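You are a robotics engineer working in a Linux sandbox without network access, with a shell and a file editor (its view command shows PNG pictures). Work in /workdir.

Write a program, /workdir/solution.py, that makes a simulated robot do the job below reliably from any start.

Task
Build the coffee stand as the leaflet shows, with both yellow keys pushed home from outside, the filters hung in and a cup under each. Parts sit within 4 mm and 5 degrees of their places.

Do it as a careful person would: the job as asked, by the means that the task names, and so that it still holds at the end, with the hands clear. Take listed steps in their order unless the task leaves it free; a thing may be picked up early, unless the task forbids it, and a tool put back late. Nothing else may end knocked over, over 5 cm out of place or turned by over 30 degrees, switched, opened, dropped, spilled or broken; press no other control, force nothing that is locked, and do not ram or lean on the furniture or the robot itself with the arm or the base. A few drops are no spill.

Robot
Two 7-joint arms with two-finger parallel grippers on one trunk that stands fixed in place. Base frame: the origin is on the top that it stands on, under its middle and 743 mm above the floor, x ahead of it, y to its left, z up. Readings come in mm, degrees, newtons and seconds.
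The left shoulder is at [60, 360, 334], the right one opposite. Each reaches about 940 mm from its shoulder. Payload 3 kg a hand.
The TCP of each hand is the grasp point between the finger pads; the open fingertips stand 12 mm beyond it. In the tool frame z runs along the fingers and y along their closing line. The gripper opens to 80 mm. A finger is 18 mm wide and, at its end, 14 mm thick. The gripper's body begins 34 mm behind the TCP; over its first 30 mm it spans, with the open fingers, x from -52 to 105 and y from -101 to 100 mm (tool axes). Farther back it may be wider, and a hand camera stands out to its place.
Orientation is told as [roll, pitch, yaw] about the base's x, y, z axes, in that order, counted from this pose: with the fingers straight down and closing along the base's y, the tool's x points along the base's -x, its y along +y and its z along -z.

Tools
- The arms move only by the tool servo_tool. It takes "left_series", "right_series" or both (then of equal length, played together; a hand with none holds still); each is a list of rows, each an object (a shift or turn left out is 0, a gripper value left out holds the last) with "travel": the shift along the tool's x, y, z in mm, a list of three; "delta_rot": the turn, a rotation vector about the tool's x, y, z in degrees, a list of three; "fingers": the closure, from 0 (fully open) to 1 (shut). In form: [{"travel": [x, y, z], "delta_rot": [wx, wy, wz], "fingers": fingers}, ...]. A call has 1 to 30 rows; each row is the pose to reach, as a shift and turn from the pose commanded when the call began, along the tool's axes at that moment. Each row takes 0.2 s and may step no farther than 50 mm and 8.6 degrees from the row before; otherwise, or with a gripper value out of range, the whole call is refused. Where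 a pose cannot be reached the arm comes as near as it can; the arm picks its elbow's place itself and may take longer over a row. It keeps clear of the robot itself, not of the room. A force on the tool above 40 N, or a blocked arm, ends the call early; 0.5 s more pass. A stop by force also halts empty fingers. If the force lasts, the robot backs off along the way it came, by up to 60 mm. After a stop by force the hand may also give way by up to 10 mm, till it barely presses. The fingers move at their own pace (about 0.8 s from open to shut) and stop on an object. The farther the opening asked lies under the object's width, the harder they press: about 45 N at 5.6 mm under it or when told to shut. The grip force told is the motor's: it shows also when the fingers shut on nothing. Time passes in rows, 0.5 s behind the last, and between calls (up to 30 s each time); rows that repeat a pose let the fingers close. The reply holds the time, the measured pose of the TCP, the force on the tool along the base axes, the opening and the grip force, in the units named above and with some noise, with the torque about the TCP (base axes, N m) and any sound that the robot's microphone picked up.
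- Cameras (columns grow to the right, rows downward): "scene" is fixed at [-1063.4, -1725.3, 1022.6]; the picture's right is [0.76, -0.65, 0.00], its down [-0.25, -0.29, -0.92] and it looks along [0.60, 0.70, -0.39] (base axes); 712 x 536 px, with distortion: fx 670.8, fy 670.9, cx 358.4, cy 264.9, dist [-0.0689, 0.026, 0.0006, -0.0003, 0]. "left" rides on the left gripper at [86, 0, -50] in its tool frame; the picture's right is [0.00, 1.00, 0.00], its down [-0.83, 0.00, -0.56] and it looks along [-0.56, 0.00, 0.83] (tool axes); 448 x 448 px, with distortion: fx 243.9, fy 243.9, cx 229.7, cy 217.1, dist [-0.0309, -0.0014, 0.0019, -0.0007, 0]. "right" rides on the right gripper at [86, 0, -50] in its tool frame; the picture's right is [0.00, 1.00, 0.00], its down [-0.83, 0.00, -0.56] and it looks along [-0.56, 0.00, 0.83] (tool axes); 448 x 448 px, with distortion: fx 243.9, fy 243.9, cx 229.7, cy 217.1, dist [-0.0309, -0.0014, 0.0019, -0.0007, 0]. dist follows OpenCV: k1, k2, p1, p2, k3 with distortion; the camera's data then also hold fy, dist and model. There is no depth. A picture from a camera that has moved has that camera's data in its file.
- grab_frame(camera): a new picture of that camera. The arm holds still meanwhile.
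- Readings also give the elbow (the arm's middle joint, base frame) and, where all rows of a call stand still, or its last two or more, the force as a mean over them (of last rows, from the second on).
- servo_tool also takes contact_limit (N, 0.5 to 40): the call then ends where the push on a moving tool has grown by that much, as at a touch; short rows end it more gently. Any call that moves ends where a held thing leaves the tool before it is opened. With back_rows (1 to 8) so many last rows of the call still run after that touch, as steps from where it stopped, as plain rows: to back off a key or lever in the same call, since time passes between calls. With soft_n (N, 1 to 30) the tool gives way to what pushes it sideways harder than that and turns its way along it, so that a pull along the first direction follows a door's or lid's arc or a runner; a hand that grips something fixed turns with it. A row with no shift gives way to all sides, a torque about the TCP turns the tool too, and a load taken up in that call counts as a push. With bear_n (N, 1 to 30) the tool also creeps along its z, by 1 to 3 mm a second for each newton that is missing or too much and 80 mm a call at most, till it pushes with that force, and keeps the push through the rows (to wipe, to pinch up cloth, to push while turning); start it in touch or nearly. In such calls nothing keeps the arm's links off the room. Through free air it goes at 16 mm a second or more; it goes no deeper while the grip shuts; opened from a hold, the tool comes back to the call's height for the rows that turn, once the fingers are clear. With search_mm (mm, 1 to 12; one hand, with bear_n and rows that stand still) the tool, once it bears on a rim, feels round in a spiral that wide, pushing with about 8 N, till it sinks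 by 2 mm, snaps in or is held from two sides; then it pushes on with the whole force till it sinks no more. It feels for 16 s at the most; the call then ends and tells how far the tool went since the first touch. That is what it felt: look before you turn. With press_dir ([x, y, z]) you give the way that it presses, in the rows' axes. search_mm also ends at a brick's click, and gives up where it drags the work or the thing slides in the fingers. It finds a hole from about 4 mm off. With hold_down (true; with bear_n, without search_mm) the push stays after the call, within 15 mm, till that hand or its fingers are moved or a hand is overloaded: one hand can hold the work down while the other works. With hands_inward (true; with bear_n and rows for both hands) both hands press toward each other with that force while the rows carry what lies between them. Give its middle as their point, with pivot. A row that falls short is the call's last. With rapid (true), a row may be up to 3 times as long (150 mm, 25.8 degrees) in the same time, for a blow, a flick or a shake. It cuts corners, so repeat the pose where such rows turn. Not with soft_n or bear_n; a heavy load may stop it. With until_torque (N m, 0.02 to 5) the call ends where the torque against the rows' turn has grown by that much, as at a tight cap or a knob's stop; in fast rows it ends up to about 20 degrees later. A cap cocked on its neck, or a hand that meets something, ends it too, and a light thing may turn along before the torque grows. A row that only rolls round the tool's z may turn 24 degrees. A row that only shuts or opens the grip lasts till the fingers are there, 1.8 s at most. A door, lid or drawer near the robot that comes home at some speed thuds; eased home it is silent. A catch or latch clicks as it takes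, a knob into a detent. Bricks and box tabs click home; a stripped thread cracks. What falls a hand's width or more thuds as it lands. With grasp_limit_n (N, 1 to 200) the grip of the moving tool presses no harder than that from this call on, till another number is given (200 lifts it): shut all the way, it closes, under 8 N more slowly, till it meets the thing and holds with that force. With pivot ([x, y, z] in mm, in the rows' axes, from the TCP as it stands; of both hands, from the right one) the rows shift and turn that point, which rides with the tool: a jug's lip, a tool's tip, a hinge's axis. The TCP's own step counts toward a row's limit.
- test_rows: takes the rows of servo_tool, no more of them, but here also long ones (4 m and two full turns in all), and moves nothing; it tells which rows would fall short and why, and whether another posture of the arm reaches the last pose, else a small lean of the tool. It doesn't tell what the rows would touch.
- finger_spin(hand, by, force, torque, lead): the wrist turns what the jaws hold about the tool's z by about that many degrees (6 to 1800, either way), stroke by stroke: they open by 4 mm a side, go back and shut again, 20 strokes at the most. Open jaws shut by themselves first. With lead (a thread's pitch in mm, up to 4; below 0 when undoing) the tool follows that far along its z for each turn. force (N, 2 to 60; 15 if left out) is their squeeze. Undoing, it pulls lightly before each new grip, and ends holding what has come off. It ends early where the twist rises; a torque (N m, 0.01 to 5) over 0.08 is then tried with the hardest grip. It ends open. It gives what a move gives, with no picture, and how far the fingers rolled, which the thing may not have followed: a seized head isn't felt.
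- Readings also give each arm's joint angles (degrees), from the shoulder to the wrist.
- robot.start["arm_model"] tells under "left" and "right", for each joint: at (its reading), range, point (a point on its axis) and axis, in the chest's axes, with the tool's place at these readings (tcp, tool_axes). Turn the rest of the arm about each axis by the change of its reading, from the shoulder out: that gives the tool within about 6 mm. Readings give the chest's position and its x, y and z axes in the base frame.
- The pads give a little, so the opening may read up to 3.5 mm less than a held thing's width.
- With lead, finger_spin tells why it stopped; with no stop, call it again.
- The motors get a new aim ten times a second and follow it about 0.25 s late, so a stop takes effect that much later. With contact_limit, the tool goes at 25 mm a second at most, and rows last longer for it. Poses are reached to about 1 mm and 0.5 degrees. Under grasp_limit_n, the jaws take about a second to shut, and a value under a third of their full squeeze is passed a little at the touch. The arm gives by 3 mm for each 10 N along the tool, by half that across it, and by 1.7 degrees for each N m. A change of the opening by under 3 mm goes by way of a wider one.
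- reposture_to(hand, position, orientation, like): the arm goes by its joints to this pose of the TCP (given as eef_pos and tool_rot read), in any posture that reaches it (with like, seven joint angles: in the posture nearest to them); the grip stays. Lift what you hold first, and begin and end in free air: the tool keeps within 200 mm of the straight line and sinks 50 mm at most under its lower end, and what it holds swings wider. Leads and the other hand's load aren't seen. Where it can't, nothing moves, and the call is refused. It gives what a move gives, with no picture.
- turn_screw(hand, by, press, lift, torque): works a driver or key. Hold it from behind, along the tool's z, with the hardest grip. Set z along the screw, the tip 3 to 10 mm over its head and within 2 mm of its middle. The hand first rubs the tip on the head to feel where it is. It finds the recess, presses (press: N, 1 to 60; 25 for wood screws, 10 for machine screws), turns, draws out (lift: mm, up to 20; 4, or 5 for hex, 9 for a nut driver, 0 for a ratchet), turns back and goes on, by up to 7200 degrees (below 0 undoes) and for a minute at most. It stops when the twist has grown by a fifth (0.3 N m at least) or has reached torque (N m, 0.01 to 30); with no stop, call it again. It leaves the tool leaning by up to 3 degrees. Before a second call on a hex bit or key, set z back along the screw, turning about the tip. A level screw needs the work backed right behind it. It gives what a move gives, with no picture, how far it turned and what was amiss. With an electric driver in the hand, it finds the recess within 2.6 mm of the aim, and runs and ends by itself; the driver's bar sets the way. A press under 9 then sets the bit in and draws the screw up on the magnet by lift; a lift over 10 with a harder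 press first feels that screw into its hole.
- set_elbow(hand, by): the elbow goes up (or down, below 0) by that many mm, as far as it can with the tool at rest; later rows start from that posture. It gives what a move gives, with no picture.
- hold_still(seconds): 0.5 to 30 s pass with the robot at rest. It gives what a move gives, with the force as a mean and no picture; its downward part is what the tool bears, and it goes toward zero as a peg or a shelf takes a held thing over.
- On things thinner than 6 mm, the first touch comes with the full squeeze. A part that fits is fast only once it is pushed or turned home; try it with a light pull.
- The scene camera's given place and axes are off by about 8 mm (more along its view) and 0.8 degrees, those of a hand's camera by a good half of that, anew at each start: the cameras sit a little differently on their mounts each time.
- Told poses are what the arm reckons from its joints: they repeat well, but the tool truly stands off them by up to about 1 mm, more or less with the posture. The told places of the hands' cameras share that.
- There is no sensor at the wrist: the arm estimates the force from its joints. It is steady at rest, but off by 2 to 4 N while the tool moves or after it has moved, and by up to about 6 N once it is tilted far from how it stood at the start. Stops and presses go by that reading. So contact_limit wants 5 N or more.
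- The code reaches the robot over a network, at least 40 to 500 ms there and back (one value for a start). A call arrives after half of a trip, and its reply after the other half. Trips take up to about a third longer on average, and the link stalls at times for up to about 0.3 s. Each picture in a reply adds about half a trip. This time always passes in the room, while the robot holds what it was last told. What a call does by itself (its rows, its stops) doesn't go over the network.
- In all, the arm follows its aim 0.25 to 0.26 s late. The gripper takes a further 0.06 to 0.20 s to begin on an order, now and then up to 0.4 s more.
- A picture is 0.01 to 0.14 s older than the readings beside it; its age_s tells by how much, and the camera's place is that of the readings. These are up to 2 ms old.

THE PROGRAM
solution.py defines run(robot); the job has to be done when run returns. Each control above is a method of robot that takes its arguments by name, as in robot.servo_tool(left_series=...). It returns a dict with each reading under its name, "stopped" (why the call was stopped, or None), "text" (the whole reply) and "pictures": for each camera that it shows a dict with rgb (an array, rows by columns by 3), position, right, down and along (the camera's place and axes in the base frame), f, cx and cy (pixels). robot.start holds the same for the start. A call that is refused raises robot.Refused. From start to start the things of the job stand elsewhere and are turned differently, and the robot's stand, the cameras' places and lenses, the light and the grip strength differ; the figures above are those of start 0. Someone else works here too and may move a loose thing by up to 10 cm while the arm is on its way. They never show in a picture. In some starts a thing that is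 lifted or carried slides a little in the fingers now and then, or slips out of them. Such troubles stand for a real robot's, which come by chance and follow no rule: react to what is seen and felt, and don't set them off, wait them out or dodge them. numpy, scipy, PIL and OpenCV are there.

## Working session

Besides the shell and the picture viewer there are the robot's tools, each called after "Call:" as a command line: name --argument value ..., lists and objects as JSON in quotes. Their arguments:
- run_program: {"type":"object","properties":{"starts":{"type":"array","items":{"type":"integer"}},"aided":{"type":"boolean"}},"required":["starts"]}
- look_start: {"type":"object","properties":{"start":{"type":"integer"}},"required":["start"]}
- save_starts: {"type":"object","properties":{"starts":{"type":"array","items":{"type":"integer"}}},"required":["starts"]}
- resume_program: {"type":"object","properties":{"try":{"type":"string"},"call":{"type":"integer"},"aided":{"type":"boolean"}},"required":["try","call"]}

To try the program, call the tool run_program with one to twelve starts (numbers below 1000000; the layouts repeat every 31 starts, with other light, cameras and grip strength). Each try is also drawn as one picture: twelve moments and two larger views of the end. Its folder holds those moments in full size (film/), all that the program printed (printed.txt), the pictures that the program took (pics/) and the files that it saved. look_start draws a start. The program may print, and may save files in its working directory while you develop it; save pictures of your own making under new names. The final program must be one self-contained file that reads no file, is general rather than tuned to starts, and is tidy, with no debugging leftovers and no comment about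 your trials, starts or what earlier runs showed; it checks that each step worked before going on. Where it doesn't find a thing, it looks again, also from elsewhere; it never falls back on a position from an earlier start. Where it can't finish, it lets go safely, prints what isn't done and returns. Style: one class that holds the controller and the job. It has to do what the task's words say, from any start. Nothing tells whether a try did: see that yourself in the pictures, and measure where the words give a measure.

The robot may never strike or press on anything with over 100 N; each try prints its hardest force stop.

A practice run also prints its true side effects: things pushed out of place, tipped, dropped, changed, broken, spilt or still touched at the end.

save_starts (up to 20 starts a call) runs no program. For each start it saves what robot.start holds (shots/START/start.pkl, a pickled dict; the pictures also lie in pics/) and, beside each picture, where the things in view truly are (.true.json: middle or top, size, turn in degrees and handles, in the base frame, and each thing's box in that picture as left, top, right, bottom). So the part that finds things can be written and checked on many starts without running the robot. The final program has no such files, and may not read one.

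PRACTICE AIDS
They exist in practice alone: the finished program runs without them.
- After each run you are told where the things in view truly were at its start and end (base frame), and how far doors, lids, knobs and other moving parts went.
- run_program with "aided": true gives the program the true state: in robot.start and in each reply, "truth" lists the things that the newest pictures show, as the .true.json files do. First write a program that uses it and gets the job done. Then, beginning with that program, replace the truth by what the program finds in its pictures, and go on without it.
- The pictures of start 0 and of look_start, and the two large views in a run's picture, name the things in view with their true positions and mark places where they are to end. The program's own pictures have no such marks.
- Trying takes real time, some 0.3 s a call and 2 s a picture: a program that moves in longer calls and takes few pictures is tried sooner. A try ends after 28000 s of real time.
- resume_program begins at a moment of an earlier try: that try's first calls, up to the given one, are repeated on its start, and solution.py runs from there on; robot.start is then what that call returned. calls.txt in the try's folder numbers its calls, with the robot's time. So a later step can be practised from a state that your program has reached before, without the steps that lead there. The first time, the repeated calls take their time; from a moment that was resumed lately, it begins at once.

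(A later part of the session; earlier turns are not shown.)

```bash
cd /workdir; cat src/60_plan*
```

```text
    # ------------------------------------------------------------------- planning a move

    def hand_room(self, tools, opening, things, floor=0):
        """The room that the hand has at each pose; a coarse look first spares most of the work."""
        balls = hand_balls(opening)
        rooms = self.room(self.spread(tools, balls[::9]), things, 36, floor)
        close = np.flatnonzero((rooms > 0) & (rooms < 35))
        if len(close):
            rooms[close] = self.room(self.spread(np.array(tools)[close], balls), things, 15, floor)
        return np.minimum(rooms, 15)

    def stroke_room(self, tools, ways, opening, things, floor=0, shares=(0, 0.15, 0.35, 0.65, 1)):
        """The hand's least room on the straight ways that lead to the poses from the given offsets."""
        tools, rooms = np.array(tools), np.full(len(tools), 15.0)
        for share in shares:
            alive = np.flatnonzero(rooms > 0)
            if len(alive):
                poses = tools[alive]
                poses[:, :3, 3] += share * np.broadcast_to(ways, (len(tools), 3))[alive]
                rooms[alive] = np.minimum(rooms[alive], self.hand_room(poses, opening, things, floor))
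        return rooms

    @staticmethod
    def sweep_room(points, way, things):
        """The least gap between the things and points that are moved along a way of offsets."""
        steps = resample([(0, 0, 0), *way], 8)[0]
        return distance_to(things, (points + steps[:, None]).reshape(-1, 3), 12).min()

    def way_out(self, thing, others, movable):
        """The way on which a thing comes free, and the things that would be lifted with it."""
        points, up = points_of(thing), np.array([0, 0, HOVER])
        if thing.kind == 'key' and thing.pose[2, 3] > SHOULDER_Z:
            return [-36 * thing.pose[:3, 0], -36 * thing.pose[:3, 0] + up / 2], []
        if thing.kind != 'filter':
            return [up / 9, up], [t for t in movable if self.sweep_room(points, [up], [t]) < (3 if t.kind == 'filter' else -1)]
        asides = [up / 9] + [carry(turn('z', yaw), step) for step in ((20, 0, 25), (45, 0, 4)) for yaw in range(0, 360, 30)]
        ways = [[aside, aside * [1, 1, 0] + 1.2 * up] for aside in asides]
        rooms = [min(self.sweep_room(points[::2], way, others), 1.5) - 0.03 * np.hypot(*way[0][:2]) for way in ways]
        return ways[np.argmax(rooms)], []

    def open_grasps(self, thing, grasps, others, movable, way):
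        """The grasps that the hand can come in to, each with a cost and the things that are in its way."""
        found = []
        near = [t for t in others if distance_to([t], points_of(thing)[::5], 260).min() < 260]
        for opening, group in itertools.groupby(sorted(grasps, key=lambda g: g.opening), lambda g: g.opening):
            group = list(group)
            tools = np.array([thing.pose @ g.pose for g in group])
            costs = np.where(self.stroke_room(tools, -HOVER * tools[:, :3, 2], opening, [thing]) > 0.4, 0, np.inf)
            blockers = [[] for _ in group]
            for other in near:
                alive = np.flatnonzero(costs < np.inf)
                if not len(alive):
                    break
                rooms = self.stroke_room(tools[alive], -HOVER * tools[alive, :3, 2], opening, [other], -99)
                for offset in way:
                    shares = np.linspace(0, 1, int(np.linalg.norm(offset) / 30) + 2)[1:]
                    rooms = np.minimum(rooms, self.stroke_room(tools[alive], offset, opening, [other], -99, shares))
                blocked = rooms < (4 if other.kind == 'filter' else 1)
                costs[alive] += np.where(blocked, toll(other) if other in movable else np.inf, 1.5 * ramp(rooms, 12, 1))
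                for i in alive[blocked]:
                    blockers[i].append(other)
            found += [Record(grasp=g, cost=g.cost + c, blockers=b) for g, c, b in zip(group, costs, blockers) if c < np.inf]
        return sorted(found, key=lambda option: option.cost)

    def stroke(self, hand, postures, costs, tools, things):
        """The first posture from which the arm follows a row of tool poses with ease, at its first pose."""
        low, high = self.arms[hand].limits
        for angles in postures[costs < np.inf]:
            found, reached = self.solve(hand, np.array(tools), np.tile(angles, (len(tools), 1)), pull=0, rounds=12)
            if (reached.all() and np.abs(found - angles).max() < 0.9 and np.minimum(found - low, high - found).min() > 0.1
                    and self.arm_room(hand, found, things, PARKED).min() > 4):
                return found[0]
        return None

    def pickups(self, thing, grasps, others, movable, way, effort=FAIR):
        """The ways in which either arm can come to a thing and take it along a way, the best first."""
        grasps = [g for g in grasps if (thing.pose @ g.pose)[2, 2] < (-0.55 if effort < THOROUGH else 0)]
        options = self.open_grasps(thing, grasps, others, movable, way)
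        spare = self.chance.permutation(np.arange(15, len(options)))[:effort]
        options = options[:15] + [options[i] for i in spare]
        found = []
        for hand in HANDS if options else ():
            tools = [thing.pose @ option.grasp.pose for option in options]
            for option, tool, postures, costs in zip(options, tools, *self.postures(hand, tools)):
                if costs[0] < np.inf:
                    stay = [t for t in others if t not in option.blockers]
                    row = [tool @ shift(z=-HOVER), tool, *(moved(tool, w) for w in way)]
                    found.append(Record(thing=thing, hand=hand, grasp=option.grasp, blockers=option.blockers, way=way,
                                        cost=option.cost + costs[0] + self.doubt(hand, thing, option.grasp),
                                        taking=functools.cache(functools.partial(self.stroke, hand, postures, costs, row, stay))))
        return sorted(found, key=lambda pickup: pickup.cost)

    def doubt(self, hand, thing, chosen):
        """A cost for ways that are like those that went wrong before."""
        return sum(0.3 + 1.5 * (hand == other) * (gap(chosen.pose, frame)[1] < 20)
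                   for other, kind, frame in self.failures if kind == thing.kind)

    def liftings(self, thing, others, movable=(), effort=FAIR):
        """The pickups that bring a thing clear of all around it."""
        way, burdens = self.way_out(thing, others, movable)
        found = self.pickups(thing, GRASPS[thing.kind](thing.pose[2, :3]), [t for t in others if t not in burdens],
                             movable, way, effort)
        for pickup in found:
            pickup.blockers = burdens + pickup.blockers
            pickup.cost += sum(map(toll, burdens))
        return found

    def moves(self, pickups, goals, others):
        """Yields the ways to set a thing down at one of the goals after one of the pickups, the best first."""
        pairs = [(pickup.cost + goal.cost + 0.5 * (1 + tool[2, 2]), pickup, goal, tool)
                 for goal in goals for pickup in pickups
                 if (tool := goal.pose @ pickup.grasp.pose)[2, 2] < 0.3 and (pickup.grasp.seats or goal.place is None)]
        pairs = (pair for pair in sorted(pairs, key=lambda pair: pair[0]) if pair[1].taking() is not None
                 and self.hand_room([pair[3]], pair[1].grasp.opening, others)[0] > 0.5)
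        for _ in range(12):
            batch, options = list(itertools.islice(pairs, 50)), []
            for hand in HANDS:
                own = [pair for pair in batch if pair[1].hand == hand]
                options += zip(own, *self.postures(hand, [pair[3] for pair in own])) if own else []
            for (cost, pickup, goal, tool), postures, costs in sorted(options, key=lambda o: o[0][0] + o[2][0]):
                ways = [*goal.way, -HOVER * tool[:3, 2]]
                if costs[0] == np.inf or self.stroke_room([tool] * len(ways), ways, pickup.grasp.opening, others).min() < 0.5:
                    continue
                setting = self.stroke(pickup.hand, postures, costs, [moved(tool, w) for w in ways] + [tool], others)
                if setting is not None:
                    yield Record(**{**vars(pickup), 'cost': cost + costs[0]}, goal=goal, setting=setting)

    def all(self, kind):
        return [thing for thing in self.things if thing.kind == kind]

    def stand(self):
        """The base's pose, turned so that its y axis points to the front, where the handles go."""
        base = self.all('base')[0].pose if self.site is None else self.site
        return base if base[:3, 1] @ self.front > 0 else base @ turn('z', 180)

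    def seats(self, kind, side, turns=None):
        """Where a thing of a kind may sit in the stand, on one side of its middle."""
        up, out = np.array([0, 0, 1.0]), side * self.stand()[:3, 0]
        if kind == 'upright':
            places = [shift(side * MORTISE_X, 0, BASE_TOP - TENON) @ turn('yz', -90, yaw) for yaw in (0, 180)]
            way = [70 * up, (TENON + 12) * up]
        elif kind == 'board':
            places, way = [shift(z=SHOULDER_Z) @ turn('z', yaw) for yaw in (0, 180)], [85 * up, 50 * up]
        elif kind == 'key':
            places = [turn('z', 90 - 90 * side) @ shift(MORTISE_X + 7, 0, BOARD_TOP) @ turn('z', 180)]
            way = [42 * out + 50 * up, 42 * out + 3 * up]
        else:
            places = [shift(side * SEAT_X, 0, SEAT_Z if kind == 'cup' else BOARD_TOP) @ turn('z', 90 + yaw)
                      for yaw in turns or [0]]
            way = [70 * up, 15 * up] if kind == 'cup' else [125 * up, 60 * up]
        return [spot(self.stand() @ place, way, place=place, side=side, final=not turns) for place in places]

    def free_seats(self, thing, turns=None):
        """The seats that no other thing of its kind fills; those next to one that is still loose cost more."""
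        fellows = [other for other in self.all(thing.kind) if other is not thing]
        taken = [other.seat.side for other in fellows if other.seat]
        seats = [seat for side in sides_of(thing.kind) if side not in taken for seat in self.seats(thing.kind, side, turns)]
        for seat in seats if thing.kind == 'upright' else ():
            seat.cost += 2 * ramp(distance_to(list(filter(self.loose, fellows)), seat.pose[None, :3, 3], 300)[0], 300, 100)
        return seats

    def homes(self):
        """The goals for the rack when it goes back: its own place, or very near it."""
        home = self.all('rack')[0].pose if self.rack_home is None else self.rack_home
        others = [t for t in self.things if t.kind != 'rack' and not self.loose(t)]
        offsets = [(0, 0, 0)] + [carry(turn('z', way), (far, 0, 0)) for far in (16, 34) for way in range(0, 360, 60)]
        homes = [spot(moved(home, offset) @ turn('z', yaw), LOWERING, np.linalg.norm(offset) / 10 + abs(yaw) / 8, final=True)
                 for offset in offsets for yaw in (0, -14, 14)]
        return [goal for goal in homes if distance_to(others, points_of(part('rack', goal.pose)), 5).min() > 3]

    def built(self, kinds):
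        """The stand's parts of these kinds, as they will sit."""
        return [part(kind, self.stand() if kind == 'base' else self.seats(kind, side)[0].pose)
                for kind in kinds for side in sides_of(kind)]

    @staticmethod
    def loose(thing):
        return thing.kind in ASIDE and thing.seat is None

    def chart_table(self, views):
        """Notes which points lie well within the table's top, and where something may lie unnoticed."""
        xs, ys = (np.arange(low - 100, high + 100, 20) for low, high in TABLE)
        points = lattice(xs, ys, [0])
        bare, seen = np.zeros(len(points)), np.zeros(len(points))
        for view in views:
            shown = self.in_sight(view, points, self.things)
            bare[shown] += self.sample(self.colour(view, 'plain'), self.project(view, points[shown]))
            seen += shown
        nearest, robot = distance_to(self.found(), points, 300), distance_to(self.all('trunk'), points, 90)
        top = (((bare > 0.7 * seen) | (nearest < 60) | (robot < 90)) & (nearest < 300)).reshape(len(xs), -1).astype(np.uint8)
        self.top = points[cv2.erode(top, np.ones((7, 7)), borderValue=0).ravel() > 0, :2]
        around = cv2.morphologyEx(top, cv2.MORPH_CLOSE, np.ones((11, 11)))
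        doubt = (1 - (bare + 0.2) / (seen + 0.5)) * (nearest > 8) * (robot > 15)
        doubt = cv2.GaussianBlur(around * doubt.reshape(top.shape), (0, 0), 1.5).ravel()
        self.nooks = []
        for _ in range(5):
            self.nooks.append(points[np.argmax(doubt)] + 20 * UP)
            doubt[np.linalg.norm(points - self.nooks[-1], axis=1) < 130] = 0

    def rests(self, thing, clear_of=(), count=45):
        """Places on the table, as goals, where a thing is in nobody's way and easy to take up again."""
        kind, others = thing.kind, self.besides(thing)
        reserved = self.built(STEPS[:1]) + ([part('rack', self.rack_home)] if self.rack_home is not None and kind != 'rack' else [])
        if self.site is not None:
            reserved.append(part('base', blend(self.all('base')[0].pose, self.site, 0.5)))
        places = self.top[self.chance.integers(len(self.top), size=2500)] + self.chance.uniform(-8, 8, (2500, 2))
        lyings = [LYING[kind][i] for i in self.chance.integers(len(LYING[kind]), size=len(places))]
        yaws = self.chance.uniform(0, 360, len(places))
        if kind in ('rack', 'board'):       # as a rule, a small shift makes room enough
            places[::3] = self.chance.normal(self.middle(thing)[:2], 120, places[::3].shape)
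            yaws[::3] = self.chance.normal(heading(thing.pose), 20, yaws[::3].shape)
        frames = np.array([shift(*place) @ turn('z', yaw) for place, yaw in zip(places, yaws)])
        points = np.concatenate([self.spread([frame @ lying.after], load_points(kind)[::len(load_points(kind)) // 40])
                                 for frame, lying in zip(frames, lyings)])[..., :3]
        cells = np.round((points[..., :2] - self.top[0]) / 20) @ [1000, 1]
        gaps, spare, apart = (distance_to(things, points.reshape(-1, 3), 190).reshape(len(frames), -1).min(1)
                              for things in (others, reserved, clear_of))
        fits = (np.isin(cells, np.round((self.top - self.top[0]) / 20) @ [1000, 1]).all(1)
                & (gaps > (45 if kind == 'filter' else 22)) & (spare > 45) & (apart > min(105 + 40 * thing.shifts, 185)))
        reach = np.linalg.norm(places[:, None] - [arm.points[0, :2] for arm in self.arms.values()], axis=2)
        costs = (ramp(gaps, 110, 20) + ramp(spare, 130, 45) + np.array([lying.cost for lying in lyings])
                 + np.linalg.norm(places - self.middle(thing)[:2], axis=1) / (200 if kind == 'rack' else 700))
        merit = costs + 2 * ramp(reach.min(1), 330, 200) + ramp(reach.max(1), 700, 900) * (kind != 'rack')
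        best = [i for i in np.argsort(merit + self.chance.uniform(0, 0.7, len(costs))) if fits[i]][:count]
        return [spot(frames[i] @ lyings[i].pose, LOWERING, costs[i], after=frames[i] @ lyings[i].after) for i in best]

    def later_world(self, thing):
        """The other things as they will be when a thing's turn has come."""
        earlier = STEPS[:(*STEPS, 'rack').index(thing.kind)]
        return [t for t in self.besides(thing) if t.kind not in earlier] + self.built(earlier)

    def onward(self, thing, rest):
        """What it will cost to bring a thing from a rest to its place, when its turn has come."""
        others = self.later_world(thing)
        pickups = self.liftings(part(thing.kind, rest.after), others, effort=BRIEF)
        seats = self.homes() if thing.kind == 'rack' else [s for s in self.free_seats(thing) if rest.side in (None, s.side)]
        move = next(self.moves(pickups, seats, others), None)
        if move is None and thing.kind == 'filter' and rest.place is None:
            move = next(self.moves(pickups, self.free_seats(thing, ASKEW), others), None)
            return move.cost + DETOUR if move else np.inf
        return move.cost if move else np.inf

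    def detour(self, thing, pickups, rests):
        """The best move to one of the rests, counting the way on from there."""
        best, tried = None, []
        for move in self.moves(pickups, rests, self.besides(thing)):
            if move.goal not in tried:
                tried.append(move.goal)
                onward = self.onward(thing, move.goal)
                move.cost += DETOUR + min(onward, 15)
                best = move if best is None or move.cost < best.cost else best
                if len(tried) > 14 or (len(tried) > 2 and best.cost < move.cost - min(onward, 15) + 7):
                    break
        return best

    def best_move(self, thing, pickups, goals, keep):
        """The cheapest move to one of the goals, straight or by way of a rest; with no goals, to a rest."""
        move = next(self.moves(pickups, goals, self.besides(thing)), None)
        if move is None and goals and thing.kind == 'filter' and thing.seat is None:
            move = self.detour(thing, pickups, self.free_seats(thing, ASKEW))
        if move is None or (move.cost > pickups[0].cost + 6 and thing.kind != 'filter'):
            roundabout = self.detour(thing, pickups, self.rests(thing, keep))
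            move = min(filter(None, (move, roundabout)), key=lambda m: m.cost, default=None)
        return move

    def next_move(self, thing, goals=(), keep=()):
        """The next move toward bringing a thing to one of the goals, or else out of the way of `keep`."""
        others = self.besides(thing)
        movable = [t for t in others if self.loose(t) and t not in keep]
        for effort in (FAIR, THOROUGH):
            pickups = self.liftings(thing, others, movable, effort)
            while move := pickups and self.best_move(thing, pickups, goals, keep):
                if not move.blockers:
                    return move
                blocker = min(move.blockers, key=lambda t: t.kind != 'filter')
                if first := self.next_move(blocker, (), [*keep, thing]):
                    return Record(**{**vars(first), 'cost': move.cost})
                movable.remove(blocker)
                pickups = [pickup for pickup in pickups if blocker not in pickup.blockers]
        return None

    def choose_site(self):
        """A pose for the base at which both its ends are in easy reach; None if it may stay."""
        base = self.all('base')[0]
        fixed = [t for t in self.besides(base) if not self.loose(t)]
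        shoulders = np.array([arm.points[0, :2] for arm in self.arms.values()])
        square = np.clip(-heading(base.pose) % 180 - 90, -24, 24)
        options = []
        for x, y, spin in lattice(np.arange(-120, 260, 12), np.arange(-180, 260, 12), (0, square / 2, square)):
            site = moved(base.pose, (x, y, 0)) @ turn('z', spin)
            reach = np.linalg.norm(carry(site, [(s * 186, 0, 0) for s in SIDES])[:, None, :2] - shoulders, axis=2)
            cramp = 12 * ramp(reach.min(), 305, 250) + 6 * ramp(reach.max(), 780, 900) + abs(square - spin) / 20
            options.append((cramp + np.hypot(x, y) / 150 + bool(x or y or spin), site))
        best, least = None, np.inf
        for cost, site in sorted(options, key=lambda option: option[0])[:400]:
            if cost < least:
                cost += 12 * ramp(distance_to(fixed, carry(site, BASE_RIM), 200).min(), 125, 45)
                cost += sum(ASIDE.get(t.kind, np.inf) for t in self.swept(site)) / 2
                best, least = (site, cost) if cost < least else (best, least)
        return best if best is not None and max(gap(best, base.pose)) > 1 else None

    def swept(self, site):
        """The things that the base would hit on its way to a site."""
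        base = self.all('base')[0]
        shares = np.linspace(0, 1, int(max(gap(base.pose, site)) / 10) + 2)
        points = np.vstack([carry(blend(base.pose, site, share), BASE_RIM) for share in shares])
        return [t for t in self.besides(base)
                if distance_to([t], points, 12).min() < min(distance_to([t], points[:len(BASE_RIM)], 12).min() - 1, 8)]

    def hemmed_in(self, thing):
        """Whether the parts that come before a thing will make it hard to take from where it lies."""
        later = self.later_world(thing)
        stand = [t for t in later if t not in self.things]
        if distance_to(stand, points_of(thing), 150).min() > 140:
            return False
        costs = [next((p.cost for p in self.liftings(thing, things, [t for t in self.things if self.loose(t)], BRIEF)
                       if p.grasp.seats and p.taking() is not None), np.inf)
                 for things in (later, [t for t in later if t not in stand])]
        return costs[0] >= costs[1] + 2
```

```bash
cd /workdir; cat src/80_look* src/90_job*
```

```text
    # ---------------------------------------------------------------------- looking around

    def view_from(self, hand, posture):
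        self.go(hand, posture)
        return self.look(hand)

    def survey(self):
        """Views of the whole table, taken from above all that may stand on it."""
        known, views = self.things, []
        self.things = known + [part('clutter', np.eye(4))]
        try:
            for hand, eye, pitch, yaw in SURVEY:
                tool = pose(eye) @ turn('yz', pitch, yaw) @ DOWN @ pose(-MOUNT[:3, 3])
                postures, costs = self.postures(hand, [tool])
                self.set_fingers(hand, 80)
                views.append(self.view_from(hand, postures[0, 0]))
        finally:
            self.things = known
        return views

    def inspect(self, point, count=3, distance=300):
        """Views of a point from sides that are open, each from another direction."""
        eyes = [pose(point) @ turn('zyz', roll, slant, around) @ DOWN @ shift(z=-distance)
                for slant, step in ((8, 120), (25, 45), (42, 45)) for around in range(0, 360, step)
                for roll in range(0, 360, 60)]
        tools = np.array([eye @ inverse(MOUNT) for eye in eyes])
        tools = tools[(tools[:, 2, 2] < -0.7) & (self.hand_room(tools, 80, self.things) > 14)]
        options = []
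        for hand in HANDS:
            postures, costs = (each[:, 0] for each in self.postures(hand, tools))
            fine = (costs < np.inf) & (self.arm_room(hand, postures, self.things, PARKED) > 15)
            for tool, posture, cost in zip(tools[fine], postures[fine], costs[fine]):
                eye = (tool @ MOUNT)[:3, 3]
                hidden = distance_to(self.things, np.linspace(point, eye, 30)[5:], 15).min() < 12
                options.append(Record(hand=hand, posture=posture, way=unit(eye - point), cost=cost + 4 * hidden))
        views = []
        while options and len(views) < count:
            options.sort(key=lambda o: -o.cost - 0.5 * np.abs(o.posture - self.joints(o.hand)).max())
            best = options.pop()
            try:
                views.append(self.view_from(best.hand, best.posture))
            except Setback:
                continue
            for option in options:
                option.cost += 4 * ramp(option.way @ best.way, 0.8, 0.98)
        return views

    def glance(self, hand, offset):
        """A view from a little to the side of where the hand is, if there is room for that."""
        here, things = self.tool(hand), self.besides(self.held[hand])
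        tools = np.array([here @ pose(np.multiply(offset, side)) for side in SIDES])
        postures, reached = self.solve(hand, tools, np.tile(self.joints(hand), (2, 1)), pull=0, rounds=12)
        rooms = reached * np.minimum(self.hand_room(tools, self.opening(hand), things), self.arm_room(hand, postures, things))
        if rooms.max() < 10:
            return []
        self.slide(hand, tools[np.argmax(rooms)])
        view = self.look(hand)
        self.slide(hand, here)
        return [view]

    def confirm(self, thing, views, freedom=None, spread=8):
        """Refits a thing to the views; tells whether they show it near where it was thought to be."""
        freedom, before = LOOKS[thing.kind].freedom if freedom is None else freedom, thing.pose
        self.fit([thing], views, freedom, (2, 2, 2))
        near, thing.pose = (thing.pose, thing.match), before
        self.refit(thing, views, freedom, spread)
        if thing.match < near[1] + 0.04:
            thing.pose, thing.match = near
        self.note('confirm', thing.kind, round(float(near[1]), 2), round(float(thing.match), 2), int(thing.seen), np.round(gap(before, thing.pose), 1))  #DEV
        if thing.match < LOOKS[thing.kind].least:
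            thing.pose = before
        return thing.pose is not before

    def follow_stand(self, views):
        """Sets the stand, with all that is in it, to where the views show it."""
        parts = self.all('base') + [thing for thing in self.things if thing.seat]
        before = [thing.pose for thing in parts]
        frame = [thing for thing in parts if thing.kind in ('base', 'upright', 'board')]
        self.fit(frame, views, FIRM, joined=True)
        seen = sum(thing.seen for thing in frame)
        fits = seen < 40 or sum(thing.match * (thing.seen + 15) for thing in frame) > 0.35 * seen
        change = parts[0].pose @ inverse(before[0]) if fits else np.eye(4)
        self.note('stand', [(t.kind[:2], round(float(t.match), 2), int(t.seen)) for t in frame], (parts[0].pose - before[0])[:2, 3], round(gap(parts[0].pose, before[0])[1], 1))  #DEV
        for thing, was in zip(parts, before):
            thing.pose = change @ was
        return fits

    def look_around(self, kind, place):
        """Adds the things of a kind that new views of a place show."""
        views = self.inspect(place)
        self.things += self.detect(kind, views, self.missing(kind), [(x - 190, x + 190) for x in place[:2]])

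    def seek(self, thing):
        """Finds a thing that may have moved: where it was, then around there. If not, it is forgotten."""
        place, before = self.middle(thing), thing.pose
        views, thing.sure, thing.checked = self.inspect(place), True, False
        if thing.seat:
            self.follow_stand(views)
            if self.sits(thing, views, 12 if thing.kind == 'key' else 3.5):
                return
            thing.seat = None
        shown = self.confirm(thing, views, FREE if abs(place[2] - self.resting(thing)) > 5 else None, 14)
        if not shown or thing.match < LOOKS[thing.kind].least + 0.25:
            self.things.remove(thing)
            for again in self.detect(thing.kind, views, 1, [(x - 190, x + 190) for x in place[:2]]):
                if again.match > thing.match or not shown:
                    thing.pose, shown = again.pose, True
            self.things += [thing] * shown
        self.note('seek', thing.kind, shown, self.middle(thing), thing.pose[2, :3])  #DEV
        if thing.kind == 'base':
            thing.pose = thing.pose @ turn('z', 180 * (gap(thing.pose, before)[1] > 90))
            self.sited &= gap(thing.pose, before)[0] < 25
            for inside in (t for t in self.things if t.seat):
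                inside.pose = thing.pose @ inverse(before) @ inside.pose

    @staticmethod
    def resting(thing):
        """The height of a thing's middle when it lies on the table as it should."""
        body = SHAPES[thing.kind]
        return (body.high[2] - body.low[2]) / 2

    def sits(self, thing, views, slack=3.5):
        """Whether the views show a part in its seat."""
        seat = self.stand() @ thing.seat.place
        thing.pose = seat
        shown = self.confirm(thing, views, FREE, 4)
        distance = np.linalg.norm(self.middle(thing) - self.middle(part(thing.kind, seat)))
        self.note('sits', thing.kind, shown, round(distance, 1), round(gap(thing.pose, seat)[1], 1))  #DEV
        if shown and distance < slack and gap(thing.pose, seat)[1] < slack + (1 if thing.seat.final else 7):
            thing.pose = seat
        return thing.pose is seat and shown

    def take_stock(self):
        """Looks over the whole table for the things that aren't known yet, and then into its nooks."""
        views = self.survey()
        if not self.table_tint:
            self.calibrate(views)
        for kind in LOOKS:
            self.things += self.detect(kind, views, self.missing(kind)) if self.missing(kind) else []
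        self.chart_table(views)
        self.note('stock', [(t.kind, self.middle(t).round(), round(float(t.match), 2)) for t in self.found()], self.nooks)  #DEV
        for kind in filter(self.missing, LOOKS):
            hints = self.spots(LOOKS[kind].colour, views, TABLE) if kind in ('key', 'filter') else []
            hints = [hint for hint in hints if distance_to(self.all(kind), hint[None], 20)[0] > 15]
            for place in hints[:3] + self.nooks:
                if self.missing(kind):
                    self.note('look around', kind, place)  #DEV
                    self.look_around(kind, place)

    # ----------------------------------------------------------------------------- the job

    def base_move(self):
        """The next move toward having the base at its site, with room around it; None once that is so."""
        base = self.all('base')[0]
        if not self.sited:
            self.site, self.sited = self.choose_site(), True
        blockers = [] if self.site is None else self.swept(self.site)
        later = (t for t in self.found() if t.kind in STEPS[2:] and not t.seat and not t.shifts)
        for thing in itertools.chain(blockers, filter(self.hemmed_in, later)):
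            if move := self.next_move(thing):
                return move
        if self.site is None:
            return None
        others = self.besides(base)
        pickups = self.pickups(base, GRASPS['base'](UP), others, list(filter(self.loose, others)), [(self.site - base.pose)[:3, 3]])
        for pickup in [] if blockers else (p for p in pickups if p.taking() is not None):
            if not pickup.blockers:
                return Record(**vars(pickup), goal=spot(self.site, []))
            if move := self.next_move(pickup.blockers[0], (), [base]):
                return move
        raise Setback('the base cannot be brought within reach')

    def part_move(self, kind):
        """The next move toward having the parts of a kind in their places; None once they are."""
        todo = [t for t in self.all(kind) if not (t.seat and t.seat.final)]
        moves = [self.next_move(t, self.free_seats(t)) for t in [t for t in todo if t.seat] or todo]
        if todo and not any(moves):
            raise Setback(f'no way to put a {kind} in its place')
        return min(filter(None, moves), key=lambda move: move.cost * (-1 if kind == 'upright' else 1), default=None)

    def pinch_move(self):
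        """The way to squeeze home a key that is in its tenon; None once both are home."""
        for key in (key for key in self.all('key') if not key.checked):
            pickups = self.pickups(key, pinches(), self.besides(key), [], [UP])
            if pickup := next((p for p in pickups if p.taking() is not None), None):
                return Record(**vars(pickup), goal=None)
        return None

    def rack_astray(self):
        return any(np.any(np.greater(gap(rack.pose, self.rack_home), (42, 22)))
                   for rack in self.all('rack') if self.rack_home is not None)

    def rack_move(self):
        """The next move toward having the rack back at its place; None once it is."""
        if not self.rack_astray():
            return None
        if move := self.next_move(self.all('rack')[0], self.homes()):
            return move
        raise Setback('no way to put the rack back')

    def step_move(self, kind):
        """The next move of one of the leaflet's steps; None once that step is done."""
        if self.missing(kind):
            self.take_stock()
        if self.missing(kind):
            raise Setback(f'a {kind} is nowhere to be seen')
        if kind == 'base':
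            return None if any(thing.seat for thing in self.things) else self.base_move()
        return self.part_move(kind) or (self.pinch_move() if kind == 'key' else None)

    def advance(self):
        """Does the next thing that is to be done; tells whether there was one."""
        for thing in self.found():
            if not thing.sure:
                self.seek(thing)
        move = next(filter(None, map(self.step_move, STEPS)), None) or self.rack_move()
        if move:
            self.perform(move)
        return bool(move)

    def review(self):
        """Looks over the finished stand; tells whether all its parts are seen in their seats."""
        views = self.inspect(carry(self.stand(), (0, 0, 170)), 4, 330)
        self.follow_stand(views)
        for thing in (t for t in self.things if t.seat):
            seat = thing.pose
            thing.sure = self.sits(thing, views) or thing.seen < 40 or thing.kind not in ('key', 'filter')
            thing.pose = seat
        return all(thing.sure for thing in self.things)

    def build(self):
        """Does the job, or as much of it as can be done."""
        if not self.found():
            self.take_stock()
        setbacks = reviews = 0
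        for _ in range(70):
            self.checkpoint()  #DEV
            try:
                if not self.advance():
                    reviews += 1
                    if self.review() or reviews > 2:
                        break
            except Setback as setback:
                print(setback)
                self.note('SETBACK', setback)  #DEV
                setbacks += 1
                if setbacks > 5:
                    break
        for hand in HANDS:
            self.travel(hand, PARKED)
```

```bash
cd /workdir; cat src/85_hands*; cat devhook.py build.py ed.py lg.sh shots.py
```

```text
    # ------------------------------------------------------------- taking and setting down

    def reach_in(self, hand, tool, opening, width, beyond=0):
        """Comes in to a pose by feel and shuts the fingers there; backs off if they don't find that width."""
        try:
            self.glide(hand, tool @ shift(z=-40), 80)
            if self.feel(hand, tool @ shift(z=beyond)) > 3 + beyond:
                raise Setback('the hand met something on its way in')
            self.set_fingers(hand, 0)
            if abs(self.opening(hand) + 1 - width) > max(3, width / 14):
                raise Setback('the fingers did not find what they were to hold')
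        except Setback:
            self.back_off(hand, opening, tool)
            raise

    def back_off(self, hand, opening, tool):
        """Opens the fingers, and draws the hand back from a pose."""
        self.set_fingers(hand, opening)
        if gap(self.tool(hand), tool)[0] < 20:
            self.slide(hand, self.tool(hand) @ shift(z=-25), 40)
        self.slide(hand, tool @ shift(z=-HOVER))

    def take(self, move):
        """Looks at a thing from close by and closes the fingers on it; tells whether it still lay as planned."""
        hand, thing, chosen = move.hand, move.thing, move.grasp
        self.go(hand, move.taking(), chosen.opening)
        planned, views = thing.pose, [self.look(hand)]
        if thing.kind == 'filter':
            views += self.glance(hand, (0, 45, 0))
        thing.sure = self.confirm(thing, views)
        tool = thing.pose @ chosen.pose
        if not thing.sure or np.any(np.greater(gap(planned @ chosen.pose, tool), (7, 7))):
            return False
        thing.sure = False
        self.reach_in(hand, tool, chosen.opening, chosen.width, 3 if thing.kind == 'base' else 0)
        for other in self.all('filter'):
            other.sure &= other is not thing and distance_to([thing], points_of(other), 3).min() > 2.5 or bool(other.seat)
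        thing.in_hand, thing.seat, thing.checked = inverse(chosen.pose), None, False
        self.held[hand], self.grip[hand] = thing, self.opening(hand)
        return True

    def lift(self, move):
        hand, start = move.hand, self.tool(move.hand)
        try:
            self.feel(hand, moved(start, move.way[0]), 25)
        finally:
            self.slide(hand, moved(start, move.way[-1]), 80)

    def check_hold(self, hand):
        """Sees how the held thing sits in the fingers; returns the view."""
        thing, view = self.held[hand], self.look(hand)
        freedom, tool, expected = GRIPPED if thing.kind == 'filter' else HELD, self.tool(hand), thing.pose
        if not self.confirm(thing, [view], freedom) and thing.seen > 30:
            tries = [part(thing.kind, tool @ turn('y', swing) @ thing.in_hand) for swing in range(-60, 61, 12)]
            rated = []
            for guess in tries:
                thing.pose = guess.pose
                self.refit(thing, [view], freedom, 14)
                rated.append((thing.match, thing.pose))
            match, placed = max(rated, key=lambda each: each[0])
            thing.pose = placed if match > LOOKS[thing.kind].least + 0.1 else expected
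            self.note('!! in-hand search', round(float(match), 2), np.round(gap(placed, expected), 1))  #DEV
        thing.in_hand = inverse(tool) @ thing.pose
        return view

    def bring(self, hand, placed):
        """The tool's pose that puts the held thing at a pose."""
        return placed @ inverse(self.held[hand].in_hand)

    def release(self, hand, opening):
        self.held[hand] = None
        self.back_off(hand, opening, self.tool(hand))

    def press(self, hand, direction, force, **options):
        """Pushes along a direction with a force for a moment."""
        along = (direction @ self.tool(hand)[:3, :3]).tolist()
        self.act('servo_tool', **{hand + '_series': [{}] * 5}, bear_n=force, press_dir=along, **options)

    def aim(self, move):
        """Looks at the held thing and at the stand; returns the pose that the thing is to reach."""
        view = self.check_hold(move.hand)
        if np.any(np.greater(gap(inverse(move.thing.in_hand), move.grasp.pose), (14, 14))):
            raise Setback(f'the {move.thing.kind} has slid in the fingers')
        if move.goal.place is None:
            return move.goal.pose
        if not self.follow_stand([view]):
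            self.all('base')[0].sure = False
            raise Setback('the stand is not where it was')
        return self.stand() @ move.goal.place

    def short_of(self, hand, placed, direction):
        """How far the held thing still has to go along a direction."""
        return (self.middle(part(self.held[hand].kind, placed)) - self.middle(self.held[hand])) @ direction

    def plug(self, hand, placed):
        """Feels a tenon into its mortise, or the board onto its tenons, and pushes it home."""
        self.feel(hand, self.bring(hand, moved(placed, -3 * UP)), 8)
        self.note('plug short', self.short_of(hand, placed, -UP))  #DEV
        if self.short_of(hand, placed, -UP) > 4:
            self.press(hand, -UP, 15, search_mm=4)
            self.note('plug short after search', self.short_of(hand, placed, -UP))  #DEV
        self.press(hand, -UP, 20)
        self.note('plug short after press', self.short_of(hand, placed, -UP), (self.held[hand].pose - placed)[:3, 3])  #DEV
        if self.short_of(hand, placed, -UP) > 3.5:
            raise Setback(f'the {self.held[hand].kind} does not go home')

    def thread(self, hand, placed, out):
        """Feels for the board with a key's shank, and slides the key along it into the tenon."""
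        self.feel(hand, self.bring(hand, moved(placed, out - 5 * UP)), 6)
        level = self.held[hand].pose[2, 3] - placed[2, 3] + 0.6
        self.note('key level', level)  #DEV
        self.slide(hand, self.bring(hand, moved(placed, out + level * UP)))
        if self.feel(hand, self.bring(hand, moved(placed, level * UP)), 7) > 6:
            raise Setback('the key does not go in')

    def lay(self, hand, placed):
        """Lowers the held thing till it rests."""
        short = self.feel(hand, self.bring(hand, moved(placed, -5 * UP)), 6) - 5
        self.note('down short', short)  #DEV
        if short > 8:
            raise Setback(f'something is in the way of the {self.held[hand].kind}')

    def set_down(self, move):
        """Brings the held thing to its goal, lets go, and sees how it stands."""
        hand, thing, goal = move.hand, move.thing, move.goal
        self.go(hand, move.setting)
        above, near = goal.way
        placed, start = self.aim(move), self.tool(hand)
        try:
            self.glide(hand, self.bring(hand, moved(placed, above)), 60)
            self.glide(hand, self.bring(hand, moved(placed, near)), 60)
            if goal.place is not None:
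                placed = self.aim(move)
                self.glide(hand, self.bring(hand, moved(placed, near)), 60)
            if goal.place is None or thing.kind in ('cup', 'filter'):
                self.lay(hand, placed)
            elif thing.kind == 'key':
                self.thread(hand, placed, near * [1, 1, 0])
            else:
                self.plug(hand, placed)
        except Setback:
            if self.held[hand] and self.short_of(hand, moved(placed, near), unit(near)) > 2:
                self.slide(hand, moved(self.tool(hand), self.short_of(hand, moved(placed, near), unit(near)) * unit(near)), 30)
            self.slide(hand, start, 60)
            raise
        self.release(hand, move.grasp.opening)
        views = [self.look(hand)]
        if goal.place is None:
            thing.pose, thing.shifts = goal.after, thing.shifts + 1
            thing.sure = self.confirm(thing, views)
        else:
            thing.seat, thing.pose = goal, placed
            thing.sure = self.follow_stand(views) and (thing.kind == 'key' or self.sits(thing, views))
        self.note('set', thing.kind, thing.sure, np.round(gap(thing.pose, placed), 1))  #DEV

    def change_plan(self, move, goals):
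        """A new move for the thing in the hand, as it is held now: to one of the goals, or else to a rest."""
        held = Record(**{**vars(move.grasp), 'pose': inverse(move.thing.in_hand)})
        pickup = Record(thing=move.thing, hand=move.hand, grasp=held, blockers=[], cost=0, taking=lambda: True)
        for count in (45, 400):
            if again := next(self.moves([pickup], goals, self.besides(move.thing)), None) or self.detour(
                    move.thing, [pickup], self.rests(move.thing, count=count)):
                return again
        return None

    def put_away(self, hand):
        """Lowers the held thing, just as it is held, over the clearest spot near by, and lets go."""
        thing, tool = self.held[hand], self.tool(hand)
        load, others = points_of(thing), self.besides(thing)
        offsets = lattice(*[np.arange(-200, 201, 40)] * 2, [-load[:, 2].min()])
        tools = np.array([moved(tool, offset) for offset in offsets])
        rooms = self.room(self.spread([pose(o) for o in offsets], load), others, 60, -99) + self.hand_room(tools, 80, others, -99)
        on_top = np.linalg.norm(self.middle(thing)[:2] + offsets[:, None, :2] - self.top, axis=2).min(1) < 20
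        reached = self.solve(hand, tools, np.tile(self.joints(hand), (len(tools), 1)), pull=0, rounds=20)[1]
        best = np.argmax(rooms + 100 * on_top + 50 * reached - np.linalg.norm(offsets[:, :2], axis=1) / 20)
        self.feel(hand, moved(tool, offsets[best] * [1, 1, 0]), 10)
        self.feel(hand, moved(self.tool(hand), (offsets[best, 2] - 20) * UP), 8)
        self.release(hand, 80)
        thing.sure = False

    def deliver(self, move):
        """Sets the held thing down; where that fails, it tries again, and then looks for a rest."""
        hand = move.hand
        for attempt in range(5):
            try:
                return self.set_down(move)
            except Setback as setback:
                if not self.held[hand]:
                    raise
                self.note('SETBACK holding', setback)  #DEV
            again = attempt < 2 and self.all('base')[0].sure and (move.goal.final or move.goal.place is not None)
            self.failures += [(hand, move.thing.kind, move.grasp.pose)] * (attempt == 2)
            if not (move := self.change_plan(move, [move.goal] if again else [])):
                break
        self.put_away(hand)
        raise Setback('a thing could not be set down where it should be')

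    def shift_base(self, move):
        """Carries the base just over the table to its site."""
        hand, base, start, site = move.hand, move.thing, move.thing.pose, self.site
        self.sited = False
        try:
            self.slide(hand, moved(self.tool(hand), 9 * UP), 15)
            for share in np.linspace(0, 1, int(gap(start, site)[0] / 120) + 2)[1:]:
                if self.slide(hand, self.bring(hand, moved(blend(start, site, share), 9 * UP)), 22):
                    raise Setback('the base was stopped on its way')
            self.feel(hand, self.bring(hand, moved(site, -2 * UP)), 12)
            self.sited = True
        finally:
            self.release(hand, move.grasp.opening)
            base.pose, self.site = pose(base.pose[:3, 3] * [1, 1, 0]) @ turn('z', heading(base.pose)), None
        base.sure = self.confirm(base, [self.look(hand)])

    def pinch(self, move):
        """Squeezes a key's head against its tenon; the fingers' opening tells that it is home."""
        hand, key, chosen = move.hand, move.thing, move.grasp
        self.go(hand, move.taking(), chosen.opening)
        self.follow_stand([self.look(hand)])
        tool, key.sure = key.pose @ chosen.pose, False
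        self.reach_in(hand, tool, chosen.opening, chosen.width)
        key.sure = key.checked = self.opening(hand) < chosen.width + 1.2
        self.back_off(hand, chosen.opening, tool)
        if not key.checked:
            raise Setback('the key does not go home')

    def perform(self, move):
        thing = move.thing
        self.note('MOVE', thing.kind, move.hand, *(('to', move.goal.side, move.goal.final, move.goal.pose[:3, 3]) if move.goal else ['pinch']), 'cost', round(move.cost, 1), 'w', move.grasp.width)  #DEV
        try:
            if move.goal is None:
                self.pinch(move)
            elif not self.take(move):
                self.note('replan')  #DEV
            elif thing.kind == 'base':
                self.shift_base(move)
            else:
                if thing.kind == 'rack' and self.rack_home is None:
                    self.rack_home = thing.pose
                self.lift(move)
                self.deliver(move)
        except Setback:
            self.failures.append((move.hand, thing.kind, move.grasp.pose))
            raise
# ---- dev only
import sys, time, pickle, os, traceback, json, warnings
np.set_printoptions(precision=1, suppress=True, linewidth=200)
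class Dev(CoffeeStand):
    def __init__(self, robot):
        self.logf = open('log.txt', 'w'); self.t0 = time.time(); self.ncall = 0; self.truth = robot.start.get('truth')
        if robot.start.get('t', 1) > 0.01:
            d, c = [l.split() for l in open('/workdir/resume.txt') if l.split()[0].split('start')[1].split('_')[0] == str(start_no())][-1]
            vars(self).update(pickle.load(open('/workdir/runs/%s/ck%s.pkl' % (d, c), 'rb')))
            self.robot = robot; self.resumed = True; self.state = dict(self.state, **robot.start)
        else:
            self.resumed = False
            super().__init__(robot)
    def checkpoint(self):
        d = {k: v for k, v in vars(self).items() if k not in ('robot', 'logf', 't0', 'resumed')}
        d['state'] = {k: v for k, v in self.state.items() if k != 'pictures'}
        pickle.dump(d, open('ck%d.pkl' % self.ncall, 'wb')); self.log('CHECKPOINT', self.ncall)
    def log(self, *a):
        print('[%d %.0fs r%.0f]' % (self.ncall, self.state['t'], time.time() - self.t0), *[round(float(x), 2) if isinstance(x, float) else x for x in a], file=self.logf, flush=True)
    def note(self, *a):
        self.log(*a)
        if a[0] in ('set', 'seek', 'sits') and self.truth:
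            key = dict(filter='cloth', board='board', base='base').get(a[1], a[1])
            self.log('    truth', [(t['centre'], t['yaw'], t.get('tilt')) for t in self.truth if key in t['name']], [(t['centre'], t['yaw']) for t in self.truth if 'base' in t['name']], 'mine', [(self.middle(t).round(1).tolist(), round(heading(t.pose))) for t in self.all(a[1])])
    def act(self, control, **k):
        self.ncall += 1
        h = k.get('hand') or ('left' if 'left_series' in k else 'right')
        try:
            r = super().act(control, **k)
        except self.robot.Refused as e:
            self.log(' ', control, h, 'REFUSED', e); raise
        s = self.state
        extra = ' '.join('%s=%s' % (a[:6], b) for a, b in k.items() if a not in ('hand', 'left_series', 'right_series', 'position', 'orientation', 'like', 'press_dir'))
        if control == 'reposture_to': extra = 'dq=%.0f' % np.abs(np.array(k['like']) - s[h + '_joint angles']).max()
        snd = [l for l in s['text'].splitlines() if 'sound' in l.lower() or 'heard' in l.lower() or 'micro' in l.lower()]
        self.log(' ', control[:5], h[0], extra, np.array(s[h + '_eef_pos']), 'F', np.array(s[h + '_contact_force']), 'op', s[h + '_opening'], ('TOUCH' if 'as much as was asked' in (r or '') else (r or '')[:110]), *snd)
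        odd = [l for l in s['text'].splitlines() if not l.startswith(('t:', 'left', 'right', 'chest', 'stopped'))]
        if odd: self.log('     TEXT', ' | '.join(odd)[:400])
        return r
    def look(self, hand):
        self.ncall += 1
        r = self.robot.grab_frame(camera=hand); self.truth = r.get('truth')
        shot = dict(cam=hand, pic=r['pictures'][hand], st={k: v for k, v in self.state.items() if k != 'pictures'}, truth=r.get('truth'), call=self.ncall,
                    things=[Record(**vars(t)) for t in self.things], mount=dict(self.mount), tint=dict(self.table_tint), held={h: next((i for i, t in enumerate(self.things) if t is self.held[h]), None) for h in HANDS})
        pickle.dump(shot, open('shot%03d.pkl' % self.ncall, 'wb'))
        self.log('  look', hand[0])
        return self.make_view(hand, r['pictures'][hand])
    def load_world(self, n):
        self.things, self.mount, self.table_tint, self.top = pickle.load(open('/workdir/sv/full%d.pkl' % n, 'rb'))
        self.things = [part(t.kind, t.pose) for t in self.things]
def start_no():
    return int(os.getcwd().split('start')[-1].split('_')[0])
def run(robot):
    job = Dev(robot)
    pickle.dump({k: v for k, v in robot.start.items() if k != 'pictures'}, open('start.pkl', 'wb'))
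    try:
        main(job)
    except (Exception, SystemExit):
        job.log(traceback.format_exc()); print(traceback.format_exc()[-400:])
def main(job):
    job.build()
import glob,sys,re
def source(dev=True,skip=()):
    t=''.join(open(f).read() for f in sorted(glob.glob('/workdir/src/*.py')) if not any(s in f for s in skip))
    if not dev: t=''.join(l for l in t.splitlines(True) if not l.rstrip().endswith('#DEV'))
    return t
if __name__=='__main__':
    mode=sys.argv[1] if len(sys.argv)>1 else 'dev'
    t=source(mode!='final')
    if mode!='final':
        t+='\n\n'+open('/workdir/devhook.py').read()
        if mode!='dev': t+='\n\n'+open(mode).read()
    compile(t,'solution.py','exec'); open('/workdir/solution.py','w').write(t)
def sub(f,a,b,new):
    f='/workdir/src/'+f; t=open(f).read(); i=t.index(a); j=t.index(b,i+1) if b else len(t); open(f,'w').write(t[:i]+new+t[j:])
def rep(f,a,b):
    f='/workdir/src/'+f; t=open(f).read(); assert t.count(a)==1,(f,a,t.count(a)); open(f,'w').write(t.replace(a,b))
# bash lg.sh RUN [from to] : digest of a log; with from/to all lines of those calls
f=runs/$1/log.txt
if [ -n "$2" ]; then awk -v a=$2 -v b=$3 '{n=substr($1,2)+0} n>=a&&n<=b' $f | sed 's/ r[0-9]*\]/]/; s/stopped in row.*TOUCH.*/TOUCH/' | cut -c1-${4:-170}
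else grep -E "MOVE|SETBACK|seek|!!|replan|look around|Error|stock" $f | sed 's/ r[0-9]*\]/]/' | cut -c1-130; fi
"""python3 shots.py RUN call.. [-o] : montage of shots, -o overlays the model"""
from dev import *
import glob
def shot(run,c):
    d=glob.glob(f'runs/{run}')[0]; s=pickle.load(open(f'{d}/shot{c:03d}.pkl','rb'))
    st=pickle.load(open(f'{d}/start.pkl','rb'))
    if 'arm_model' not in st: st=load(0)[0][0]['start']
    job=CoffeeStand(Record(start=st)); job.state=s['st']; job.things=s['things']; job.mount=s['mount']; job.table_tint=s['tint']
    for t in job.things: t.__dict__.setdefault('sure',True)
    job.held={h:(None if i is None else job.things[i]) for h,i in s['held'].items()}
    return job,job.make_view(s['cam'],s['pic']),s
if __name__=='__main__':
    ims=[]; run=sys.argv[1]; ov='-o' in sys.argv; sc=1.4 if '-b' not in sys.argv else 2
    for a in sys.argv[2:]:
        if a[0]=='-': continue
        if not a.isdigit(): run=a; continue
        job,v,s=shot(run,int(a)); im=overlay(job,v,job.things if ov else [],sc); cv2.putText(im,a,(5,20),0,0.7,(0,255,255),2); ims.append(im)
    n=3 if len(ims)>4 or len(ims)==3 else 2
    if len(ims)==1: n=1
    while len(ims)%n: ims.append(ims[0]*0)
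    cv2.imwrite('v/m.png',np.vstack([np.hstack(ims[i:i+n]) for i in range(0,len(ims),n)]))
```

```bash
cd /workdir; ls runs; ls runs/015_start1 | head -30; ls runs/015_start1/film; bash lg.sh 015_start1; cat dry.py
```

```text
002_start1
004_start1
005_start1
006_start1
006_start2
006_start3
007_start0
007_start1
007_start10
007_start11
007_start2
007_start3
007_start4
007_start5
007_start6
007_start7
007_start8
007_start9
008_start12
008_start13
008_start14
008_start15
008_start16
008_start17
008_start18
008_start19
008_start20
008_start21
008_start22
008_start23
009_start24
009_start25
009_start26
009_start27
009_start28
009_start29
009_start30
010_start1
010_start28
011_start1
011_start2
011_start25
011_start28
012_start1
012_start12
012_start23
013_start1
014_start2
014_start23
015_start1
015_start12
015_start17
015_start7
calls.txt
ck112.pkl
ck129.pkl
ck138.pkl
ck173.pkl
ck199.pkl
ck225.pkl
ck235.pkl
ck261.pkl
ck287.pkl
ck313.pkl
ck324.pkl
ck33.pkl
ck342.pkl
ck362.pkl
ck380.pkl
ck53.pkl
ck73.pkl
ck91.pkl
film
film.png
log.txt
pics
printed.txt
shot003.pkl
shot006.pkl
shot009.pkl
shot011.pkl
shot016.pkl
shot018.pkl
00_0s.png
01_24s.png
02_65s.png
03_91s.png
04_116s.png
05_149s.png
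06_208s.png
07_262s.png
08_327s.png
09_407s.png
10_562s.png
11_645s.png
[33 40s] stock [('base', array([ 220., -206.,   15.]), 0.89), ('board', array([344.,  44.,   7.]), 0.95), ('rack', array([ 189., -
[33 40s] MOVE board left to None False [535.3 264.9   0. ] cost 4.9 w 38
[53 81s] MOVE cup right to None False [ 551.3 -554.9    0. ] cost 4.3 w 55.5
[73 116s] MOVE key right to None False [ 486.7 -738.9    0. ] cost 6.6 w 54
[91 141s] MOVE key right to None False [548.2  49.4   0. ] cost 6.0 w 16
[112 172s] MOVE base left to None False [339.6 -50.5   0. ] cost 0.2 w 43
[129 208s] MOVE upright left to 1 True [338.9  74.5  10. ] cost 2.3 w 50
[138 223s] SETBACK the hand met something on its way in
[145 231s] seek upright True [303.8 266.4   7. ] [0. 0. 1.]
[145 231s] MOVE upright right to 1 True [338.9  74.5  10. ] cost 2.0 w 50
[173 277s] MOVE upright right to -1 True [ 340.1 -175.1   10. ] cost 2.2 w 50
[199 314s] MOVE cup right to 1 True [339.3  -0.2  27. ] cost 0.4 w 55.5
[225 351s] MOVE cup left to None False [ 384.5 -376.4    0. ] cost 5.8 w 55.5
[235 374s] replan
[235 374s] MOVE cup right to -1 True [ 340.4 -104.3   27. ] cost 1.8 w 55.5
[261 416s] MOVE board left to -1 True [339.4 -51.9 200. ] cost 0.3 w 38
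[287 454s] MOVE key right to 1 True [340.   81.2 214. ] cost 0.2 w 16
[313 492s] MOVE key left to -1 True [ 341.2 -182.6  214. ] cost 1.1 w 16
[324 513s] SETBACK the hand met something on its way in
[334 529s] seek key True [552.7  50.7  11. ] [-0. -0.  1.]
[334 529s] MOVE key left to -1 True [ 341.2 -182.6  214. ] cost 2.4 w 16
[342 544s] SETBACK the hand met something on its way in
[355 567s] seek key True [552.8  50.5  11. ] [ 0. -0.  1.]
[355 567s] MOVE key left to -1 True [ 341.2 -182.6  214. ] cost 3.1 w 16
[362 577s] SETBACK the hand met something on its way in
[372 592s] seek key True [552.7  50.6  11. ] [ 0. -0.  1.]
[372 592s] MOVE key left to -1 True [ 341.2 -182.6  214. ] cost 4.5 w 16
[380 606s] SETBACK the hand met something on its way in
[393 627s] seek key True [552.4  50.2  11. ] [ 0. -0.  1.]
[393 627s] MOVE key left to -1 True [ 341.2 -182.6  214. ] cost 5.3 w 16
[400 637s] SETBACK the hand met something on its way in
from dev import *
import plan2d,warnings
warnings.simplefilter('ignore')
class Dry(CoffeeStand):
    def setq(s,h,q):
        T=s.forward(h,q)[0][0]; s.state=dict(s.state); s.state[h+'_joint angles']=np.degrees(q); s.state[h+'_eef_pos']=T[:3,3]
        s.state[h+'_tool_rot']=Rotation.from_matrix((T@DOWN)[:3,:3]).as_euler('xyz',degrees=True)
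    def dump(s,tag,*x):
        pickle.dump(({k:v for k,v in vars(s).items() if k!='robot'},x),open(f'v/st_{s.no}_{tag}.pkl','wb'))
    def travel(s,h,q):
        if np.abs(s.joints(h)-q).max()<0.03: return
        w=s.route(h,s.joints(h),q,s.opening(h),25) or s.o.append("~") or s.route(h,s.joints(h),q,s.opening(h),10)
        if w is None: s.o.append('!!NOROUTE%d'%s.n); s.dump('route%d'%s.n,h,q)
        s.setq(h,q)
    def set_fingers(s,h,o,**k): s.state=dict(s.state); s.state[h+'_opening']=o
    def sl(s,h,T): s.setq(h,s.solve(h,T[None],s.joints(h)[None],pull=0,rounds=15)[0][0])
    def perform(s,m):
        h=m.hand; t=m.thing
        if m.goal is None:
            s.go(h,m.taking(),m.grasp.opening); t.checked=True; s.o.append('p'+h[0]); return
        s.go(h,m.taking(),m.grasp.opening); T=t.pose@m.grasp.pose; s.sl(h,moved(T,m.way[-1])); s.held[h]=t; t.in_hand=inverse(m.grasp.pose); s.set_fingers(h,m.grasp.width)
        if t.kind=='base': s.site=None
        else: s.go(h,m.setting)
        s.held[h]=None; s.set_fingers(h,m.grasp.opening)
        if t.kind=='rack' and s.rack_home is None: s.rack_home=t.pose
        a=T; b=m.goal.pose@m.grasp.pose
        s.o.append('%s%s%s%.0f/%.0f'%(t.kind[0].upper() if m.goal.final else t.kind[:2], '^' if m.goal.place is not None and not m.goal.final else ':',h[0],np.degrees(np.arccos(min(1,-a[2,2]))),np.degrees(np.arccos(min(1,-b[2,2])))))
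        t.pose=m.goal.after; t.seat=m.goal if m.goal.place is not None else None; t.shifts+=t.seat is None
        s.sl(h,b@shift(z=-HOVER)); s.n+=1
def restore(f):
    d,x=pickle.load(open(f,'rb')); job=Dry.__new__(Dry); vars(job).update(d); return job,x
def dry(n):
    job,V,T=mk(n); job.__class__=Dry; job.o=[]; job.n=0; job.no=n; t0=time.time()
    job.things,job.mount,job.table_tint,job.top=pickle.load(open(f'sv/full{n}.pkl','rb')); job.things=[part(t.kind,t.pose) for t in job.things]
    for h in HANDS: job.setq(h,PARKED)
    ims=[plan2d.draw(job.things,str(n),.45)]; fails=0
    while job.n<30:
        try:
            if not job.advance(): break
        except Setback as e:
            job.o.append('!!'+str(e).replace('no way to put a ','').replace(' in its place','')[:12]); job.dump('stuck'); fails+=1
            if fails>1: break
    if not all(k.checked for k in job.all('key')): job.o.append('!!pinch')
    r=job.all('rack')[0]
    if job.rack_home is not None and gap(r.pose,job.rack_home)[0]>40: job.o.append('!!RACK')
    ims.append(plan2d.draw(job.things,str(n),.45))
    cv2.imwrite(f'v/dry{n}.png',np.hstack(ims))
    print(n,'%ds'%(time.time()-t0),job.n,job.stand()[:2,3].round(),*job.o,flush=True)
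if __name__=='__main__':
    for a in sys.argv[1:]: dry(int(a))
```

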